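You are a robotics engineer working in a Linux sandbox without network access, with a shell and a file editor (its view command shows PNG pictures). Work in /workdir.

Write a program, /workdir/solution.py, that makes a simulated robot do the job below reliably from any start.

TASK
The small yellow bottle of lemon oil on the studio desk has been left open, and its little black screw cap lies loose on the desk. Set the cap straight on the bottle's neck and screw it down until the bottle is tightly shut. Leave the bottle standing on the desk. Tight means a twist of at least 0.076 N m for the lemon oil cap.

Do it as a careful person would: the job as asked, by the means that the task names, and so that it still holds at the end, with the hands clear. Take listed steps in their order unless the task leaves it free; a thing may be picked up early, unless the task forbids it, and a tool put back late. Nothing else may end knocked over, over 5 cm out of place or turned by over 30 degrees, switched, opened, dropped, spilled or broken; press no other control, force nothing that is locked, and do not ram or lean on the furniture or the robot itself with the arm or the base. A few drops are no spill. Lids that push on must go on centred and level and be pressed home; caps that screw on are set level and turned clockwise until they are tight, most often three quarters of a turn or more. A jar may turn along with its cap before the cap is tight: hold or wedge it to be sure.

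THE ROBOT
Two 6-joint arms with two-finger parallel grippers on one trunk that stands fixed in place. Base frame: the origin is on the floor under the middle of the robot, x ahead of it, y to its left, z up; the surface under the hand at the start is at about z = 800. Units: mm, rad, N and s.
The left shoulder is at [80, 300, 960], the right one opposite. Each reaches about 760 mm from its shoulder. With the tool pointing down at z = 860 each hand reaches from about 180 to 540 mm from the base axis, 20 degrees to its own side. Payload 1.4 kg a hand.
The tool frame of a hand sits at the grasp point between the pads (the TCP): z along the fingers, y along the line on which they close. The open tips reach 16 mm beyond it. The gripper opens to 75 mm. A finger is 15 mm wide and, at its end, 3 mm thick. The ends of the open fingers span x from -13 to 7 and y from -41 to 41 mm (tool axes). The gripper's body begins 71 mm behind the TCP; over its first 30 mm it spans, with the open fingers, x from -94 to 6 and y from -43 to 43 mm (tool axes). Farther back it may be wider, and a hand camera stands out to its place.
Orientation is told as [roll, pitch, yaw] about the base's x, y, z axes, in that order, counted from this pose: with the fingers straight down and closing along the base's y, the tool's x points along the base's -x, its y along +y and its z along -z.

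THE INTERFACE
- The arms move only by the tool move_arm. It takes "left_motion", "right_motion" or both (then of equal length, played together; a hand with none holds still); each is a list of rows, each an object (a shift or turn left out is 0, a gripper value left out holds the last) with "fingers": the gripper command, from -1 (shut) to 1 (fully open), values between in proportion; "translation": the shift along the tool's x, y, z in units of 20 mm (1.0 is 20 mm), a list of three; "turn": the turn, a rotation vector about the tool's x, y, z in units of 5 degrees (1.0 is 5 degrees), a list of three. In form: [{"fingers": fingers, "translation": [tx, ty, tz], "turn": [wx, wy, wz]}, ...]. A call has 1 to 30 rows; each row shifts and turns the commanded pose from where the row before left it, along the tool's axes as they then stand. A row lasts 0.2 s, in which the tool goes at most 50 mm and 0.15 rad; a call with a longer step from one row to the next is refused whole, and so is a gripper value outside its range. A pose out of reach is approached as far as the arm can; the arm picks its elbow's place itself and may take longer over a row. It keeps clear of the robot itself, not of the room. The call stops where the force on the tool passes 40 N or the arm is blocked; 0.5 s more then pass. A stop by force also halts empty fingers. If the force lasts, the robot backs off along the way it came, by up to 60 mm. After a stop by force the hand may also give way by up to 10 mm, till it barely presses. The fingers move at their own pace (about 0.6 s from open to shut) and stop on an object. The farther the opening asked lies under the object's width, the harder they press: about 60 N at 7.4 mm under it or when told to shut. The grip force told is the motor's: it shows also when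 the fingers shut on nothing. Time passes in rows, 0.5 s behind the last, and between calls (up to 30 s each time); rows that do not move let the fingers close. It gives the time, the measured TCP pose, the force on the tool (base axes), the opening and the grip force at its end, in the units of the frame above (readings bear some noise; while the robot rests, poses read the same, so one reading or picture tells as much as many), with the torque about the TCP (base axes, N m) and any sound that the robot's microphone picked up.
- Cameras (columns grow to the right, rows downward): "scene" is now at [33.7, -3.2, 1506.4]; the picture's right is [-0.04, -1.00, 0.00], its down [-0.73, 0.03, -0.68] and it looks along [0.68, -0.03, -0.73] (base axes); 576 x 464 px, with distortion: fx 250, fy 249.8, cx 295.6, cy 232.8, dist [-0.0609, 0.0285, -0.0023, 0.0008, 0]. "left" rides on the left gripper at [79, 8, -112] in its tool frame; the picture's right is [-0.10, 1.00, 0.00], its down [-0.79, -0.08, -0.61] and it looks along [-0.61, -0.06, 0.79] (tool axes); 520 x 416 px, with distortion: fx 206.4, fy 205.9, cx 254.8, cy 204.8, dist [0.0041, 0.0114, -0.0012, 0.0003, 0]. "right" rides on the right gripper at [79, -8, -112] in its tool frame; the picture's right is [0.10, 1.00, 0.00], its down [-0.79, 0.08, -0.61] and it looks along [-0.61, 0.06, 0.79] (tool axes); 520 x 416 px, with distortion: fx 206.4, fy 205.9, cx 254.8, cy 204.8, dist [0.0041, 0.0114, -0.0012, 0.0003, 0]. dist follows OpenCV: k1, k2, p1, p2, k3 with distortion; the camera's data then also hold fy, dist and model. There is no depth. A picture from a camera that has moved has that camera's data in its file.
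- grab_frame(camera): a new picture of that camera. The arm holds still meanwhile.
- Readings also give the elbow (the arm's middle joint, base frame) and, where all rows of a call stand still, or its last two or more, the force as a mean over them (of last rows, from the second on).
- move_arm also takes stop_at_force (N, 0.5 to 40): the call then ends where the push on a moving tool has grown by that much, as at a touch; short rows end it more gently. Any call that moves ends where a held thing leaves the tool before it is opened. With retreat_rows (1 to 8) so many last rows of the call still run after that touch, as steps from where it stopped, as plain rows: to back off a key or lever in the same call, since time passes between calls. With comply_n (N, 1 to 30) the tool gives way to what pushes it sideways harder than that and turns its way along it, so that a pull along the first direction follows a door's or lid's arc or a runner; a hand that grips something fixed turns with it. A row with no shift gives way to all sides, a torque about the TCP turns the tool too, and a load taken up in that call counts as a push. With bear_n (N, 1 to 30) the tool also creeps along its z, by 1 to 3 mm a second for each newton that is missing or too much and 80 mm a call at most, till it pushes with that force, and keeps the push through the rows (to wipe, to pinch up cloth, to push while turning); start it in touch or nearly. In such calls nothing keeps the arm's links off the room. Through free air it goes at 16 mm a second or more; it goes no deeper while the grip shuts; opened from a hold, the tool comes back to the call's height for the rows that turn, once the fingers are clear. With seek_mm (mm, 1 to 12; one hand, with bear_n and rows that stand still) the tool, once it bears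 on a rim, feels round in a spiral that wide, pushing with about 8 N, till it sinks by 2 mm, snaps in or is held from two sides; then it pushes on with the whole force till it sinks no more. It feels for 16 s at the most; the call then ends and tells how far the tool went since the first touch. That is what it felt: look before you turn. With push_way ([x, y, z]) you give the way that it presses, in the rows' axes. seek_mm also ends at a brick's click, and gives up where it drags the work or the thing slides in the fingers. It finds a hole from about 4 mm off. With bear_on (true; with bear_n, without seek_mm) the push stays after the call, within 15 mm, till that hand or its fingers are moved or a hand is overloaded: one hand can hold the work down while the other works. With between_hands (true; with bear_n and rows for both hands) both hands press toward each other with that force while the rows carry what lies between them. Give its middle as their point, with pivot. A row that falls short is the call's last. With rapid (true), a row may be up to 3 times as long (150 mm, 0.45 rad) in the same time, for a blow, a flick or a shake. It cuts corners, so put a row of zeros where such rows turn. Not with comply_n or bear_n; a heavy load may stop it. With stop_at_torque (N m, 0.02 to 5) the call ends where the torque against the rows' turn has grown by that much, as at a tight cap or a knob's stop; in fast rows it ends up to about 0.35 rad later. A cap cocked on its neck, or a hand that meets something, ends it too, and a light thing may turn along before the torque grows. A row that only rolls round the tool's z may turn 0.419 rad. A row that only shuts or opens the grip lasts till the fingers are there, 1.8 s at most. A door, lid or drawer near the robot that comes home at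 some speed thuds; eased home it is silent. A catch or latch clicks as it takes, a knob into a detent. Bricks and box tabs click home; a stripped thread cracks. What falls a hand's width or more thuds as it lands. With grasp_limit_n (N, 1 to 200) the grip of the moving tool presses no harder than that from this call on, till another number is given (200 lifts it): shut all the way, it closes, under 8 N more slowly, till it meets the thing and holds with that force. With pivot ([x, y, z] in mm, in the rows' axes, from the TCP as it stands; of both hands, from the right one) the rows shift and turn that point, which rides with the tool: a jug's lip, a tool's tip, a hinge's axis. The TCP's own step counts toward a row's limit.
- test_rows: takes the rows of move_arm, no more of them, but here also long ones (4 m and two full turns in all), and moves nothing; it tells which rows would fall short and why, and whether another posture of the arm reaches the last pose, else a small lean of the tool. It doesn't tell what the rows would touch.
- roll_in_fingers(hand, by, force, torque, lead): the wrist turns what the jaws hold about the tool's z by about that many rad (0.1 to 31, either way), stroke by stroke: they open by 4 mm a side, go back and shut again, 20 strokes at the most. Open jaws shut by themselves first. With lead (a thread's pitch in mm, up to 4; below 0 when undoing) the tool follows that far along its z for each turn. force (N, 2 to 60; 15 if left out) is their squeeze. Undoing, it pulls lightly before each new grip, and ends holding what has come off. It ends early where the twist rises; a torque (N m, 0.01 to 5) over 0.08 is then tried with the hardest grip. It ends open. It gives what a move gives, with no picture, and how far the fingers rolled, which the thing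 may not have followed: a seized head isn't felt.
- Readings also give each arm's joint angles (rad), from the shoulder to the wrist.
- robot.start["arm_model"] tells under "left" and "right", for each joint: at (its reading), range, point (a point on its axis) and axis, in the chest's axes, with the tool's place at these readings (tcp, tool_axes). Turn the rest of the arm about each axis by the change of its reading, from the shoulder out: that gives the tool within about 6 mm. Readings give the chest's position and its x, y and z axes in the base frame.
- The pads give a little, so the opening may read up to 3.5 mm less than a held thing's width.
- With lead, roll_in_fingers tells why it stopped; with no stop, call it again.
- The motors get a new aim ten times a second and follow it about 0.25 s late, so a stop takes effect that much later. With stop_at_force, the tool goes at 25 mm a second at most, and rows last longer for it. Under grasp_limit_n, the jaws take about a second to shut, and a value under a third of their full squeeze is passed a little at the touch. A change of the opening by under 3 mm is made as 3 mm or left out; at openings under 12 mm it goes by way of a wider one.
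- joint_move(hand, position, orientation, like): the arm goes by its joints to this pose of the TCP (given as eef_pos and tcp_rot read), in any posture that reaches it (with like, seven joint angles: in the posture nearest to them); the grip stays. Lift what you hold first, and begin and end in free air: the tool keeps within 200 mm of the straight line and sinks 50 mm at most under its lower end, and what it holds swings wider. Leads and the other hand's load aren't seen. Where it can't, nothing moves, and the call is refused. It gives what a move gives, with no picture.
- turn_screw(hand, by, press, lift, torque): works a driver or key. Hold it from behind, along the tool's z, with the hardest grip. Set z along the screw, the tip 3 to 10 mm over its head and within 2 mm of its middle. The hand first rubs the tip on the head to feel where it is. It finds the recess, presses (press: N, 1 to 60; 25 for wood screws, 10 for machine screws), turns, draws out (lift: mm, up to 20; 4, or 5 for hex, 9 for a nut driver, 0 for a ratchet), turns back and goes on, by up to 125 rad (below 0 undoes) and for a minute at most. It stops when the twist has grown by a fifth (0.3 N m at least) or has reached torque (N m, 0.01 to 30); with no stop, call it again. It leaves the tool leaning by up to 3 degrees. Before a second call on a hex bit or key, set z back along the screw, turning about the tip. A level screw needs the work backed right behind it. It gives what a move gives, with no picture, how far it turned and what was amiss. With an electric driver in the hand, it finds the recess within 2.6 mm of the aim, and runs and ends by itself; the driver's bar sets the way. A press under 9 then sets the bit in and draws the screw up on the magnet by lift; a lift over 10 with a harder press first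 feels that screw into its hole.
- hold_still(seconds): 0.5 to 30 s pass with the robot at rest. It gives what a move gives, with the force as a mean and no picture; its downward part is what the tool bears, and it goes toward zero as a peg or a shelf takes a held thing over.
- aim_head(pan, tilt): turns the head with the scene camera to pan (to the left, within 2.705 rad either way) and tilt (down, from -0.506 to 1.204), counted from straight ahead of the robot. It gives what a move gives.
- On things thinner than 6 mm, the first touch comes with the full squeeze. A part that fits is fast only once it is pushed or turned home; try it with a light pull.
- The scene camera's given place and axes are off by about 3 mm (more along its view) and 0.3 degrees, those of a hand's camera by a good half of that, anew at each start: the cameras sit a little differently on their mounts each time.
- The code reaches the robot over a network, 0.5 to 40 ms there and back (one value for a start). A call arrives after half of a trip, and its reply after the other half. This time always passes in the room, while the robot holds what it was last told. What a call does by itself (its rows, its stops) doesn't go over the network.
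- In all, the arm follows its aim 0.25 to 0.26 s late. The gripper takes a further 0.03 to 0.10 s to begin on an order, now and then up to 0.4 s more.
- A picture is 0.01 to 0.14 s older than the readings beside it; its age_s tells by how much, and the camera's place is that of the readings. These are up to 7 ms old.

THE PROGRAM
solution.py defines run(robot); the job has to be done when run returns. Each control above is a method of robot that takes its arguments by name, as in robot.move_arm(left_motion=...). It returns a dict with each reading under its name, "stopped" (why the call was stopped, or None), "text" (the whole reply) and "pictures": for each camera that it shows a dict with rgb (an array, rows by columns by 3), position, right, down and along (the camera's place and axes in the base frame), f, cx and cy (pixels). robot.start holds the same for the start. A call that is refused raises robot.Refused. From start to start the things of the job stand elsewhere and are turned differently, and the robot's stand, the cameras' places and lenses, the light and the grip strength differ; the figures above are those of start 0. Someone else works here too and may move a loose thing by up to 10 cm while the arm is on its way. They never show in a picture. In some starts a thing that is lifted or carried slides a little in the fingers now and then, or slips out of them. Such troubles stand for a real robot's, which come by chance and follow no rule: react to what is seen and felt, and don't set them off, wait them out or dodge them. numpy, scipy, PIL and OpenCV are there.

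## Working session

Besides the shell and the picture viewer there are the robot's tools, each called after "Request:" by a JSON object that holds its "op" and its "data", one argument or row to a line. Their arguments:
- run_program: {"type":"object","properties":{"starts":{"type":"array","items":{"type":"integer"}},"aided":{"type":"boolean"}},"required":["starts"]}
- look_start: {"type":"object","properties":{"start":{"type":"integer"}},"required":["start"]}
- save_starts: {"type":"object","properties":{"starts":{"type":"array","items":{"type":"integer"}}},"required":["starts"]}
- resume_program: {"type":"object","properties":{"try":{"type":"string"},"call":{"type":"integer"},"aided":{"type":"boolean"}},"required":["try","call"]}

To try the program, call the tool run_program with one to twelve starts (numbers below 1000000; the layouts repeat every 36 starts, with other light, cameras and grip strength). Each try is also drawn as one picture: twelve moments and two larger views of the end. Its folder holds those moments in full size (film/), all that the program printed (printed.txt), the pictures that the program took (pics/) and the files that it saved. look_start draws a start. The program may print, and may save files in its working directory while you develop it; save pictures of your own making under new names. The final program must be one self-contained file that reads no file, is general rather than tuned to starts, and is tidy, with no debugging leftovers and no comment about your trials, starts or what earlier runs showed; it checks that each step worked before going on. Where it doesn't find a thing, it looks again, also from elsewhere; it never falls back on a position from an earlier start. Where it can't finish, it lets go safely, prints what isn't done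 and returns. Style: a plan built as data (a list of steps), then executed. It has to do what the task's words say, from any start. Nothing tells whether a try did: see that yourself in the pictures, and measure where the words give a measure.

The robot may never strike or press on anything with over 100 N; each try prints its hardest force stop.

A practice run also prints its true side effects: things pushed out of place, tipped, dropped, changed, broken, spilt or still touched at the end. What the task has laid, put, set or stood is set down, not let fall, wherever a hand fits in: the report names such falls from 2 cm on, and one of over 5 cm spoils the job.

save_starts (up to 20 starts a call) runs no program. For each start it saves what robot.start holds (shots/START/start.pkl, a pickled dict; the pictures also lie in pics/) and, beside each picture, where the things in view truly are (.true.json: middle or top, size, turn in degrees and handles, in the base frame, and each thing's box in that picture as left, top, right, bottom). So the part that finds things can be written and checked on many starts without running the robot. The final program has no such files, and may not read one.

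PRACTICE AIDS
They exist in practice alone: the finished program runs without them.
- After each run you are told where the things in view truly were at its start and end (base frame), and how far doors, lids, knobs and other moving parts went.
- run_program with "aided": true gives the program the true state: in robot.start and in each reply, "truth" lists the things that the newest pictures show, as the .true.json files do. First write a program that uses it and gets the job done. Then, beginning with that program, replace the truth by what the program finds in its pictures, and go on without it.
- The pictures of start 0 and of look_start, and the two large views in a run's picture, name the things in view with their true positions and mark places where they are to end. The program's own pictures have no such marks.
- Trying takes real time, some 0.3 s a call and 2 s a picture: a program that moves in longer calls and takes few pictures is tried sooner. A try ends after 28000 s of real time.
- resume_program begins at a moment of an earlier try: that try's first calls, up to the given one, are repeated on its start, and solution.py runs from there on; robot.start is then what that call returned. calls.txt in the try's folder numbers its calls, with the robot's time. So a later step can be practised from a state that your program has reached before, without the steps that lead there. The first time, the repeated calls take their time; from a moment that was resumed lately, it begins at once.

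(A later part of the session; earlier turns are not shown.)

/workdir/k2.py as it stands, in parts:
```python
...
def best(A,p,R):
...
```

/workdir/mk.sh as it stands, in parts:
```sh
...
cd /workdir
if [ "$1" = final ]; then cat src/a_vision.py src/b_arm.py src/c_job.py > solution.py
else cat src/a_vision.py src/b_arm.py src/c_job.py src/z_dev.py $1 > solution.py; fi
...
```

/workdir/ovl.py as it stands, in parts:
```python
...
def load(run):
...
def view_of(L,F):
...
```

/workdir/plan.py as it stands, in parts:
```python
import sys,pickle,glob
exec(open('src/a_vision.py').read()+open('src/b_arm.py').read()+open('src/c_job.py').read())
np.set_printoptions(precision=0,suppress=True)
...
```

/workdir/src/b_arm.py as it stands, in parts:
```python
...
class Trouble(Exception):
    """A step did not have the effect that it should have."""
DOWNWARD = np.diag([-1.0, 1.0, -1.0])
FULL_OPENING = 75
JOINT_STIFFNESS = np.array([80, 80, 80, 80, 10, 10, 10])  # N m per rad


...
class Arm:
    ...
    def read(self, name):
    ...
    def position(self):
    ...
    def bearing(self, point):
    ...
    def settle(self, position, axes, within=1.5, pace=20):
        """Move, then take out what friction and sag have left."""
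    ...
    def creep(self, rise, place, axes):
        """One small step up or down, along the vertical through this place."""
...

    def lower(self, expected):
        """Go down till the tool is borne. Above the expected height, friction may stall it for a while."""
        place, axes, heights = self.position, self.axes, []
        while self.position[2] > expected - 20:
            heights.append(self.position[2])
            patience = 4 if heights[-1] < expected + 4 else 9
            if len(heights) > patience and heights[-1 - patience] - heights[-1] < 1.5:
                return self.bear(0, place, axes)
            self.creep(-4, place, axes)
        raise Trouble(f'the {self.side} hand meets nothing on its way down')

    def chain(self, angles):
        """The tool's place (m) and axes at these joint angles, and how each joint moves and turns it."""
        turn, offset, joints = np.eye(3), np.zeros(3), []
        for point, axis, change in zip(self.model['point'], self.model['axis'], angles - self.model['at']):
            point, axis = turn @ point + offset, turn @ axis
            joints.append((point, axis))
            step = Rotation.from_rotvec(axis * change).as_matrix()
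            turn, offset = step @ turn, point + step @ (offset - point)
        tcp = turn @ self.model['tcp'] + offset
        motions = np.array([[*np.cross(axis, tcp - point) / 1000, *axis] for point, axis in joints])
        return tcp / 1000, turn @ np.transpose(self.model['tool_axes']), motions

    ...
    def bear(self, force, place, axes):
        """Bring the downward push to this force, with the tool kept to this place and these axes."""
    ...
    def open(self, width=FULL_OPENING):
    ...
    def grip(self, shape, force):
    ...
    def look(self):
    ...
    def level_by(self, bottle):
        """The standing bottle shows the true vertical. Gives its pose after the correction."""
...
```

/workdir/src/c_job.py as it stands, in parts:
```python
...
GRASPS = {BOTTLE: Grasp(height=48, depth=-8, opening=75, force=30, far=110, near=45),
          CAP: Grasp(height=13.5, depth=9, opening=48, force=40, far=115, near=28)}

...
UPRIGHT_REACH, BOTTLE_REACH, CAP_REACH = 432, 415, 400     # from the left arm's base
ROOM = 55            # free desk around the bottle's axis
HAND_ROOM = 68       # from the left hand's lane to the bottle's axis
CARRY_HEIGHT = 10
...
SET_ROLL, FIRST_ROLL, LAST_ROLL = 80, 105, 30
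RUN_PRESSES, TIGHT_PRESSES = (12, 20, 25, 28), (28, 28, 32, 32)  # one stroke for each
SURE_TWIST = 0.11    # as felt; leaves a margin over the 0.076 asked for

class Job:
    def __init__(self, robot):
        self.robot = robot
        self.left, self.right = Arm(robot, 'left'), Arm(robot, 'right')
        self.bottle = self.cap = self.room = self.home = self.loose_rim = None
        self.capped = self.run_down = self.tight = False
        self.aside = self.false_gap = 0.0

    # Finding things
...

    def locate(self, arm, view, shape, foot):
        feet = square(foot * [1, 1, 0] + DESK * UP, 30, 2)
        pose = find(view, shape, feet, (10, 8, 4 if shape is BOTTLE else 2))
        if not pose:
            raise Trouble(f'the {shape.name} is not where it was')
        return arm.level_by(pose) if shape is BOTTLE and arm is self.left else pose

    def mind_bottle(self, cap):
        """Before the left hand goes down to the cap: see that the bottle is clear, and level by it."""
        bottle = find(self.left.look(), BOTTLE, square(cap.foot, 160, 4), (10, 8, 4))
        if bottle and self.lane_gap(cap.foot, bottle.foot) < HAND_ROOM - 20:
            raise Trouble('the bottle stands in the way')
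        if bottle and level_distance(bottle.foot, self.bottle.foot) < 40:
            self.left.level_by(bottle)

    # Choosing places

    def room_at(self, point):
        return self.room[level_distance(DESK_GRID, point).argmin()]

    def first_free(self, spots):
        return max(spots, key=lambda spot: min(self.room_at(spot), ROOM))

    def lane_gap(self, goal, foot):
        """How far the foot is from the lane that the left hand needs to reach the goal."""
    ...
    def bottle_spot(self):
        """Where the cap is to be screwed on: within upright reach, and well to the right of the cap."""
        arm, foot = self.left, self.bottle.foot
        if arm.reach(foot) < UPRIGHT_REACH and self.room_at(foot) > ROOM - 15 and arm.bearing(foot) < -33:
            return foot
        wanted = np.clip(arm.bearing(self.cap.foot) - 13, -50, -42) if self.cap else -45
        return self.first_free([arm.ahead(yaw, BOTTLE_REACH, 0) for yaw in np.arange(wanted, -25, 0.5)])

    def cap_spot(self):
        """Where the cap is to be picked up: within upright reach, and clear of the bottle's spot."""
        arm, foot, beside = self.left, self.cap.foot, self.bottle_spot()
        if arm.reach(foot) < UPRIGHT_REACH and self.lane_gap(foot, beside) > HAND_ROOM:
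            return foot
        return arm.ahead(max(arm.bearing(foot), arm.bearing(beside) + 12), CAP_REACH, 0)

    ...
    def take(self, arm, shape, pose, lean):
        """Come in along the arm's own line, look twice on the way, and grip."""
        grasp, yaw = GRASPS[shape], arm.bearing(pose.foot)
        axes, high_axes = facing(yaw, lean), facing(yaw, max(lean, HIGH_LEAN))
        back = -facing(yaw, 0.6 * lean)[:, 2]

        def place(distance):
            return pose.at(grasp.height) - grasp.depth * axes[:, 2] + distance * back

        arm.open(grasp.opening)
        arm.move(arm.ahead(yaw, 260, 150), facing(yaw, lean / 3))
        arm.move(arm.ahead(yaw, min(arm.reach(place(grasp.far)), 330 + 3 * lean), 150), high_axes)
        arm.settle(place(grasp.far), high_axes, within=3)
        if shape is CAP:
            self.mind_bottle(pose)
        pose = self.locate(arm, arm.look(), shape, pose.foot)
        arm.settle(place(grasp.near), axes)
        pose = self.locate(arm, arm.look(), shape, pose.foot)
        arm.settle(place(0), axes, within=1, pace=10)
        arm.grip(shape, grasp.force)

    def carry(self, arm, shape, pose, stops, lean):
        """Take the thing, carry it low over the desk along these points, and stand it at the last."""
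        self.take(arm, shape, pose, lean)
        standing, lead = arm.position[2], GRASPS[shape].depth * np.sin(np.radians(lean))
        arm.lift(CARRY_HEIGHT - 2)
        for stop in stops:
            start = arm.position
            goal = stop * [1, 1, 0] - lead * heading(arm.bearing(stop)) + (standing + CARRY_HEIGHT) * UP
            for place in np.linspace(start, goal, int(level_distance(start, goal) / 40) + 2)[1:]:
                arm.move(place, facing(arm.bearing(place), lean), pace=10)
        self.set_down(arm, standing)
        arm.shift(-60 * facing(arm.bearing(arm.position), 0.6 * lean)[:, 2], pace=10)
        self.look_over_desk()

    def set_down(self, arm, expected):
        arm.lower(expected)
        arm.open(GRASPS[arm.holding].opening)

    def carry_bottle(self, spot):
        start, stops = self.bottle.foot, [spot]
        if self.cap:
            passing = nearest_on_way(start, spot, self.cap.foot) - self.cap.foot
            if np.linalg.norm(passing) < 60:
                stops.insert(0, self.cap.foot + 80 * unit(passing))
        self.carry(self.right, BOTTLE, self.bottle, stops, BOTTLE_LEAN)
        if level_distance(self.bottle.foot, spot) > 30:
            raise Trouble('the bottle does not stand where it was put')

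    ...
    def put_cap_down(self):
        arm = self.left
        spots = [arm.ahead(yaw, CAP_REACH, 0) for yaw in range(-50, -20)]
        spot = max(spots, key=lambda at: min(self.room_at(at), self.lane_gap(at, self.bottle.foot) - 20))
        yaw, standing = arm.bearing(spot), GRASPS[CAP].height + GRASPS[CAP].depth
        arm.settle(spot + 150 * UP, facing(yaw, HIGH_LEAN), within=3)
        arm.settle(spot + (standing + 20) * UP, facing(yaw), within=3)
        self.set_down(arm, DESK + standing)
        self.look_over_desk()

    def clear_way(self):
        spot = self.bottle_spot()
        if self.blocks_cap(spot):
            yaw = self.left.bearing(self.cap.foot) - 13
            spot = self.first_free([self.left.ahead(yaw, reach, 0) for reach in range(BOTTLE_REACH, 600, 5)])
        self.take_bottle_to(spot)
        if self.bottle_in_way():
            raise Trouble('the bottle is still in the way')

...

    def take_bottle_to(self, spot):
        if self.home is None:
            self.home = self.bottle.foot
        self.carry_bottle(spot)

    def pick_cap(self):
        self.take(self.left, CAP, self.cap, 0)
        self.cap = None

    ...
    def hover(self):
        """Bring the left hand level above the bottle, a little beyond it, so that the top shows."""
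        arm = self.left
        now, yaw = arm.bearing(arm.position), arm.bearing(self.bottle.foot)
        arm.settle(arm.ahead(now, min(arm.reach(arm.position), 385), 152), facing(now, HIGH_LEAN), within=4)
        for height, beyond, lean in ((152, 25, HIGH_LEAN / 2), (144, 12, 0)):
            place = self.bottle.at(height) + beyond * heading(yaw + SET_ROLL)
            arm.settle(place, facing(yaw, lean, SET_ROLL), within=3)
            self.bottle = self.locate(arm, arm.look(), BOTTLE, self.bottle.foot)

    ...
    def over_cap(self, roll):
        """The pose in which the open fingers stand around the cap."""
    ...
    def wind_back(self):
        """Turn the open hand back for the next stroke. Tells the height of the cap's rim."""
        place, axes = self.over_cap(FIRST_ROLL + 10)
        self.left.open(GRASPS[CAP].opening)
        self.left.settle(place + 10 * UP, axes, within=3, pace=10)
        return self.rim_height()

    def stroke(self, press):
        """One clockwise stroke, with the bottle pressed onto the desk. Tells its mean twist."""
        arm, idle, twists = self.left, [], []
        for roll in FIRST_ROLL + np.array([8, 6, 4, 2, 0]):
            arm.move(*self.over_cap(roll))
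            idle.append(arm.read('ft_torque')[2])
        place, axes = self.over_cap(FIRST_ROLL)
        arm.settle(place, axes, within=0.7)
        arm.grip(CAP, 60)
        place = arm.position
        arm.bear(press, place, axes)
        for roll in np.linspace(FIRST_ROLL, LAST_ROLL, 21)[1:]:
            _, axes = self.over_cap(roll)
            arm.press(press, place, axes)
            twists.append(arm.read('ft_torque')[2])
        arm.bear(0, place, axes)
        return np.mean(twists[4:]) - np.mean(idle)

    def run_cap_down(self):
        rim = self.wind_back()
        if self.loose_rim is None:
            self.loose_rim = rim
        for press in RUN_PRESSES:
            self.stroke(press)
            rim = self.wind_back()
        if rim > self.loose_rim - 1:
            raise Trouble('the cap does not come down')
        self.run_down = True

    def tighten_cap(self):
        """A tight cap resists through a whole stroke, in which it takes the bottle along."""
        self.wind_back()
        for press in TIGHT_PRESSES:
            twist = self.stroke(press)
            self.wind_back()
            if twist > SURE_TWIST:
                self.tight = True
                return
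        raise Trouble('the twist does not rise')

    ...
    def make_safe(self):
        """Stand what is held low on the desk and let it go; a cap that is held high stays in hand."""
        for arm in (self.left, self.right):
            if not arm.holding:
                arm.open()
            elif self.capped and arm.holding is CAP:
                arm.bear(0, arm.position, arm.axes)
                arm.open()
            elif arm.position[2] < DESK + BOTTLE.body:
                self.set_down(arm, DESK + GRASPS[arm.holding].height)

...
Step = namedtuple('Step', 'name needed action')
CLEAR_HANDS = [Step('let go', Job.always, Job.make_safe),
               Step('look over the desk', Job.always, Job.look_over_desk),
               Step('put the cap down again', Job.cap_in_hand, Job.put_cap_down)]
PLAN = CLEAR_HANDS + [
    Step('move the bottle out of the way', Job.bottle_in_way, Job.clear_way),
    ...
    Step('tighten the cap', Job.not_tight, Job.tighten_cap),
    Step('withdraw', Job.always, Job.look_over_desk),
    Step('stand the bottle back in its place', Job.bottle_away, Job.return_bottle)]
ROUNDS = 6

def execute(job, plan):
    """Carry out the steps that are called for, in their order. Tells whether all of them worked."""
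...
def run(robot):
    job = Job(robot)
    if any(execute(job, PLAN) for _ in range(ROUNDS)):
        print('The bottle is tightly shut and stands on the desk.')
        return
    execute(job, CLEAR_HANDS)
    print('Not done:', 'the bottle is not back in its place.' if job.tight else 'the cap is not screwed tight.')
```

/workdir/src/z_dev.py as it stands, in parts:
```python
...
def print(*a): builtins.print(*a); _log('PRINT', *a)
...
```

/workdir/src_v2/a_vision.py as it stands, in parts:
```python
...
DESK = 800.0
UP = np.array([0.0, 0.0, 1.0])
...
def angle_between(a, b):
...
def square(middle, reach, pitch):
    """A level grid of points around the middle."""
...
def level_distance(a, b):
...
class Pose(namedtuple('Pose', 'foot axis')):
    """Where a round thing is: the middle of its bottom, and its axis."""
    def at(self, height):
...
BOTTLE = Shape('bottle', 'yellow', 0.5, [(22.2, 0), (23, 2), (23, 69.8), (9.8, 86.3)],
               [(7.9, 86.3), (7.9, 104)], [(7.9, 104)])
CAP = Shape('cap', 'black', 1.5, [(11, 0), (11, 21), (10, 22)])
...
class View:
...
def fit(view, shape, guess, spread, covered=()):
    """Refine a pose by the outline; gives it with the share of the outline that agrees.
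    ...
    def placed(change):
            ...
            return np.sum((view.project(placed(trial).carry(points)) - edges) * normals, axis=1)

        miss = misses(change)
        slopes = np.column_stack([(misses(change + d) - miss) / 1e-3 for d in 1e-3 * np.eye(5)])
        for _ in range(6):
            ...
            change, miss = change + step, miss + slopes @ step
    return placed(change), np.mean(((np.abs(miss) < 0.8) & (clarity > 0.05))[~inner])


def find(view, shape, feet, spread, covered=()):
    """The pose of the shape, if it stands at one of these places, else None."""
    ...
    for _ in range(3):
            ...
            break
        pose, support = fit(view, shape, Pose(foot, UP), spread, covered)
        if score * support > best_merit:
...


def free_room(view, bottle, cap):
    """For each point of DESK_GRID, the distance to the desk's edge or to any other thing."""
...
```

```bash
cd /workdir; python - <<'E'
def edit(p):
    global s,path; path=p; s=open(p).read()
def save(): open(path,'w').write(s)
def rep(a,b):
    global s
    assert s.count(a)==1,(a,s.count(a)); s=s.replace(a,b)
edit('src/a_vision.py')
rep('''    return placed(change), np.mean(((np.abs(miss) < 0.8) & (clarity > 0.05))[~inner])
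''','''    if angle_between(placed(change).axis, guess.axis) > 12:
        return guess, 0.0
    return placed(change), np.mean(((np.abs(miss) < 0.8) & (clarity > 0.05))[~inner])
''')
rep('''def find(view, shape, feet, spread, covered=()):''','''def find(view, shape, feet, spread):''')
rep('''fit(view, shape, Pose(foot, UP), spread, covered)''','''fit(view, shape, Pose(foot, UP), spread)''')
rep('''def free_room(''','''def find_again(view, shape, guess, reach):
    """The pose of the shape in a hand's picture, if it stands within reach of the guess, else None."""
    spread = (10, 8, 4 if shape is BOTTLE else 2)
    found = find(view, shape, square(guess.foot, reach, reach / 15), spread)
    fits = [fit(view, shape, start, spread) for start in (guess, found) if start]
    pose, support = fit(view, shape, max(fits, key=lambda result: result[1])[0], spread)
    return pose if support > 0.5 else None


def free_room(''')
save()
E
cat > t_near.py <<'E'
import sys; from ovl import *
np.set_printoptions(precision=1,suppress=True,linewidth=200)
n=0
for d in sorted(sum([glob.glob(f'runs/{int(n):03d}_*') for n in sys.argv[1:]],[])):
    L=pickle.load(open(d+'/log.pkl','rb'));by={}
    for F in L['fits']: by.setdefault((F['pic'],F['shape']),[]).append(F)
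    prev={}
    for (pic,sh),Fs in by.items():
        cam=L['pics'][pic][0];best=max(Fs,key=lambda F:F['q']);S=BOTTLE if sh=='bottle' else CAP;o=Pose(*best['pose']);ok=best['q']>.5
        if cam!='scene' and Fs[0]['spread'][:2]==(10,8) and sh in prev:
            g=prev[sh][1];v=view_of(L,best);p=find_again(v,S,g,30);n+=1
            if not p: print(d[5:],pic,cam,sh,'from',prev[sh][0],'NONE',f'| old q{best["q"]:.2f}',o.foot,np.degrees(o.axis[:2]));continue
            q=fit(v,S,p,Fs[0]['spread'])[1];h=40*(sh=='bottle')
            if np.linalg.norm(p.at(h)-o.at(h))>1.5 or q<.6: print(d[5:],pic,cam,sh,'from',prev[sh][0],f'q{q:.2f}',p.foot,np.degrees(p.axis[:2]),f'| old q{best["q"]:.2f}',o.foot,np.degrees(o.axis[:2]))
            o=p;ok=True
        if ok and (cam=='scene' or Fs[0]['spread'][:2]==(10,8)): prev[sh]=(cam,o)
print(n)
E
python t_near.py 25 28 30
```

```text
025_start0 8 left cap from left NONE | old q1.00 [416.   73.1 801.4] [-0.9  1.1]
025_start0 9 left cap from left NONE | old q1.00 [415.8  72.8 800.9] [-1.6  0.9]
025_start21 11 left cap from left NONE | old q1.00 [429.9 115.4 799. ] [-0.9  0.3]
025_start21 12 left cap from left NONE | old q1.00 [430.  113.6 798.4] [-0.8  0.4]
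025_start27 2 right bottle from right q0.73 [ 490.6 -178.8  811.8] [-6.   1.1] | old q0.41 [ 489.9 -180.   801.6] [-4.8  1.7]
025_start27 8 left cap from left NONE | old q1.00 [414.2  68.4 800.3] [-0.8  1. ]
025_start27 9 left cap from left NONE | old q0.99 [414.4  68.6 800.7] [-1.1  1.2]
025_start5 4 left bottle from scene q0.73 [364.7  27.  791.7] [-5.7 -0.2] | old q0.19 [362.7  25.  802.5] [ 4.6 -3.8]
025_start5 8 left cap from left NONE | old q1.00 [411.4  89.1 801.5] [-0.9  0.8]
025_start5 9 left cap from left NONE | old q1.00 [413.5  87.5 801.7] [-1.8  0.6]
028_start0 1 left bottle from scene q0.62 [ 452.1 -223.2  797.5] [-2.   3.6] | old q0.34 [ 451.9 -219.7  790.1] [-1.3 -1.4]
028_start0 9 left cap from scene q1.00 [425.6 122.9 805.4] [-1.3  2.3] | old q0.96 [426.1 122.5 802.6] [-0.5  1.2]
028_start12 2 right bottle from right q0.69 [534.7 -99.2 807.3] [-0.8  2.2] | old q0.35 [545.7 -91.1 806.6] [-25.1 -10.9]
028_start12 4 right bottle from scene q0.71 [ 537.  -103.7  809. ] [-5.8 -1.2] | old q0.69 [ 538.4 -102.7  808.6] [-5.4 -1.2]
028_start12 5 right bottle from right q0.60 [537.4 -98.2 807.1] [-6.2 -1.9] | old q0.64 [537.4 -98.  807.1] [-5.9 -1.9]
028_start12 34 left bottle from left NONE | old q0.36 [219.6 -43.5 814.5] [11.1 -2.3]
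028_start12 35 left cap from left NONE | old q0.55 [340.8 -75.7 785.4] [-0.7  1.1]
028_start12 41 left bottle from left NONE | old q0.28 [346.6 -25.1 772. ] [-5.   3.9]
028_start12 42 left cap from left NONE | old q0.62 [341.6 -72.1 788.3] [-0.8  0.8]
028_start12 48 left bottle from left NONE | old q0.26 [346.4 -27.7 765.7] [-5.1  4. ]
028_start12 49 left cap from left NONE | old q0.62 [341.2 -73.9 787. ] [0.  1.3]
028_start12 55 left bottle from left NONE | old q0.26 [327.9  19.2 791. ] [ 2.  -0.9]
028_start12 56 left cap from left NONE | old q0.47 [340.4 -74.7 787.3] [0.1 1.1]
028_start18 1 left bottle from scene q0.85 [ 421.1 -201.7  819.6] [-2.9  5.5] | old q0.33 [ 623.6 -157.4  799.2] [0.3 0.1]
028_start18 2 left cap from scene q1.00 [488.  -33.7 812.1] [-0.5  3.1] | old q1.00 [488.9 -34.4 810.5] [0.1 1.1]
028_start18 5 left bottle from scene q0.91 [ 423.6 -200.6  819.8] [-3.  6.] | old q0.32 [ 631.  -158.6  796.7] [-0.7 -0.4]
028_start18 13 left cap from scene q0.89 [387.4  63.2 802.2] [-1.4  0.6] | old q0.87 [387.6  62.9 800.6] [-0.7  0.1]
028_start30 1 left bottle from scene q0.79 [599.6 -79.4 814.7] [-0.2  1.1] | old q0.44 [595.5 -76.9 794.3] [ 2.8 -0.2]
028_start30 63 right bottle from left NONE | old q0.27 [692.5 -95.4 824.8] [2.7 2.6]
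028_start4 9 left cap from scene q0.90 [375.1  85.2 812. ] [-0.6  1.6] | old q0.90 [375.6  85.  809.7] [-0.   0.9]
030_start0 1 left bottle from scene q0.85 [ 450.9 -216.6  800.4] [-1.7 -0.1] | old q0.32 [ 450.6 -208.1  786.2] [-1.3 -4.7]
030_start0 9 left cap from scene q1.00 [431.7 118.7 804.6] [-2.2  1.8] | old q1.00 [432.1 118.4 802.7] [-1.2  1.1]
030_start12 2 right bottle from right q0.65 [537.1 -97.8 807.1] [-6.1 -0.8] | old q0.37 [580.1 -84.5 798.6] [-0.7  2.5]
030_start12 5 right bottle from right q0.62 [537.9 -99.  806.9] [-7.  -1.2] | old q0.34 [531.1 -94.7 808. ] [-12.5  -9.5]
030_start12 8 right bottle from right q0.63 [ 534.3 -102.7  807. ] [1.6 3.7] | old q0.46 [ 538.3 -100.9  806. ] [-13.4  -2.4]
030_start12 11 right bottle from right q0.60 [537.5 -97.8 807.1] [-6.8 -1.1] | old q0.40 [541.1 -95.1 808.9] [-19.6  -7.7]
030_start12 14 right bottle from right q0.63 [ 534.7 -100.7  807.1] [-0.1  2.8] | old q0.32 [535.2 -89.  804.9] [-5.2 -7.1]
030_start12 17 right bottle from right q0.59 [ 534.3 -101.   807. ] [0.1 2.7] | old q0.47 [540.8 -98.4 808.6] [-20.7  -5.3]
030_start12 48 right bottle from right q0.65 [383.  12. 809.] [-1.4 -0.9] | old q0.54 [384.4  13.7 807. ] [-1.1  1.2]
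030_start18 1 left bottle from scene q0.88 [ 421.  -201.9  819.9] [-3.   5.8] | old q0.28 [ 623.4 -156.3  798.4] [-0.3 -0.7]
030_start18 2 left cap from scene q1.00 [487.6 -33.5 812.8] [-0.3  3.2] | old q1.00 [488.4 -34.  811.4] [0.3 1.2]
030_start18 9 left cap from scene q0.92 [391.7  66.4 804.5] [-1.6  1.5] | old q0.90 [392.2  65.9 802. ] [-0.7  0.4]
030_start30 1 left bottle from scene q0.70 [605.8 -85.1 808.1] [2.4 0.4] | old q0.36 [596.7 -78.3 794.9] [ 3.5 -0.1]
030_start30 9 left cap from scene q0.98 [432.7 118.9 805. ] [-2.5  1.3] | old q0.94 [433.4 118.6 802.2] [-1.   0.4]
030_start30 10 left cap from left q1.00 [433.3 119.4 800.9] [-3.   1.7] | old q1.00 [433.8 119.2 799. ] [-1.1  0.3]
030_start7 1 left bottle from scene q0.89 [ 577.5 -185.3  811. ] [-1.9  0.8] | old q0.23 [651.2 -65.3 784.5] [-0.5  2.1]
030_start7 9 left cap from scene q1.00 [432.4 121.9 808.3] [-2.5  2.3] | old q0.98 [433.2 121.5 804.8] [-0.7  0.9]
216
```

```bash
cd /workdir; cat > ed.py <<'E'
def edit(p):
    global s,path; path=p; s=open(p).read()
def save(): open(path,'w').write(s)
def rep(a,b):
    global s
    assert s.count(a)==1,(a,s.count(a)); s=s.replace(a,b)
def between(a,b,new):
    global s
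    i=s.index(a); j=s.index(b,i); s=s[:i]+new+s[j:]
E
python - <<'E'
from ed import *
edit('src/a_vision.py')
rep('''def find_again(view, shape, guess, reach):
    """The pose of the shape in a hand's picture, if it stands within reach of the guess, else None."""
    spread = (10, 8, 4 if shape is BOTTLE else 2)
    found = find(view, shape, square(guess.foot, reach, reach / 15), spread)
''','''def find_again(view, shape, guess):
    """The pose of the shape in a hand's picture, if it still stands near the guess, else None."""
    spread = (10, 8, 4 if shape is BOTTLE else 1)
    found = find(view, shape, square(guess.foot, 30, 2), spread)
''')
save()
edit('src/b_arm.py')
between('    def lower(self','    def chain(','''    def lower(self, place):
        """Go down toward the place till the tool is borne, and take the load off again."""
        axes, heights = self.axes, []
        while self.position[2] > place[2] - 20:
            heights.append(self.position[2])
            patience = 4 if heights[-1] < place[2] + 4 else 9
            stalled = len(heights) > patience and heights[-1 - patience] - heights[-1] < 1.5
            if stalled or self.read('ft_force')[2] > TOUCH:
                return self.bear(0, self.position, axes)
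            self.creep(-4, place, axes)
        raise Trouble(f'the {self.side} hand meets nothing on its way down')

''')
rep("FULL_OPENING = 75\n","FULL_OPENING = 75\nTOUCH = 10  # a push that is more than the joints' friction\n")
save()
edit('src/c_job.py')
rep("opening=48","opening=44")
rep("ROOM = 55  ","ROOM = 50  ")
rep("ROOM - 15 and","ROOM - 12 and")
rep("arm.bearing(beside) + 12)","arm.bearing(beside) + 11.5)")
rep("SURE_TWIST = 0.11    # as felt; leaves a margin over the 0.076 asked for","SURE_TWIST = 0.1     # over that of the freely running cap; 0.076 is asked for")
rep("self.aside = self.false_gap = 0.0","self.aside = self.false_gap = 0.0\n        self.twists = []")
between('    def locate(self','    # Choosing places','''    def locate(self, arm, shape, guess):
        pose = find_again(arm.look(), shape, guess)
        if not pose:
            raise Trouble(f'the {shape.name} is not where it was')
        return arm.level_by(pose) if shape is BOTTLE and arm is self.left else pose

    def mind_bottle(self, cap):
        """Before the left hand goes down to the cap: see that the bottle is clear, and level by it."""
        view = self.left.look()
        bottle = find(view, BOTTLE, square(cap.foot, 100, 4), (10, 8, 4))
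        if bottle and self.lane_gap(cap.foot, bottle.foot) < HAND_ROOM - 20:
            raise Trouble('the bottle stands in the way')
        bottle = find_again(view, BOTTLE, self.bottle)
        if bottle and level_distance(bottle.foot, cap.foot) < 200:
            self.left.level_by(bottle)

''')
import ed
ed.s=ed.s.replace("self.locate(arm, arm.look(), shape, pose.foot)","self.locate(arm, shape, pose)").replace("self.locate(arm, arm.look(), BOTTLE, self.bottle.foot)","self.locate(arm, BOTTLE, self.bottle)")
rep('''        self.take(arm, shape, pose, lean)
        standing,''','''        self.take(arm, shape, pose, lean)
        if shape is BOTTLE and self.home is None:
            self.home = pose.foot
        standing,''')
rep("self.set_down(arm, standing)\n        arm.shift","self.set_down(arm, goal - CARRY_HEIGHT * UP)\n        arm.shift")
rep('''    def set_down(self, arm, expected):
        arm.lower(expected)''','''    def set_down(self, arm, place):
        arm.lower(place)''')
rep("self.set_down(arm, DESK + standing)","self.set_down(arm, spot + standing * UP)")
rep("self.set_down(arm, DESK + GRASPS[arm.holding].height)","self.set_down(arm, arm.position * [1, 1, 0] + (DESK + GRASPS[arm.holding].height) * UP)")
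between('    def take_bottle_to','    def pick_cap','')
ed.s=ed.s.replace("take_bottle_to","carry_bottle")
rep("self.over_cap(FIRST_ROLL + 10)","self.over_cap(FIRST_ROLL)")
between('    def stroke(self','    def run_cap_down','''    def stroke(self, press):
        """One clockwise stroke, with the bottle pressed onto the desk. Tells how far the twist has risen."""
        arm, twists = self.left, []
        place, axes = self.over_cap(FIRST_ROLL)
        arm.settle(place, axes, within=0.7)
        arm.grip(CAP, 60)
        place = arm.position
        arm.bear(press, place, axes)
        for roll in np.linspace(FIRST_ROLL, LAST_ROLL, 21)[1:]:
            _, axes = self.over_cap(roll)
            arm.press(press, place, axes)
            twists.append(arm.read('ft_torque')[2])
        arm.bear(0, place, axes)
        self.twists.append(np.mean(twists[4:]))
        return self.twists[-1] - min(self.twists)

''')
rep('''        self.wind_back()
        for press in TIGHT_PRESSES:''','''        for press in TIGHT_PRESSES:
            self.wind_back()''')
rep('''            twist = self.stroke(press)
            self.wind_back()
            if twist > SURE_TWIST:
                self.tight = True
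''','''            if self.stroke(press) > SURE_TWIST:
                self.tight = True
                self.wind_back()
''')
rep('''    Step('withdraw', Job.always, Job.look_over_desk),
    Step('stand the bottle back in its place', Job.bottle_away, Job.return_bottle)]
ROUNDS = 6''','''    Step('withdraw', Job.always, Job.look_over_desk)] + TIDY_UP
ROUNDS = 8''')
rep("PLAN = CLEAR_HANDS","TIDY_UP = [Step('stand the bottle back in its place', Job.bottle_away, Job.return_bottle)]\nPLAN = CLEAR_HANDS")
rep("execute(job, CLEAR_HANDS)","execute(job, CLEAR_HANDS + TIDY_UP)")
save()
E
./mk.sh; grep -n "locate\|carry_bottle" src/c_job.py
```

```text
62:    def locate(self, arm, shape, guess):
138:        pose = self.locate(arm, shape, pose)
140:        pose = self.locate(arm, shape, pose)
164:    def carry_bottle(self, spot):
191:        self.carry_bottle(spot)
202:        self.carry_bottle(self.bottle_spot())
220:            self.bottle = self.locate(arm, BOTTLE, self.bottle)
332:        self.carry_bottle(self.home)
```

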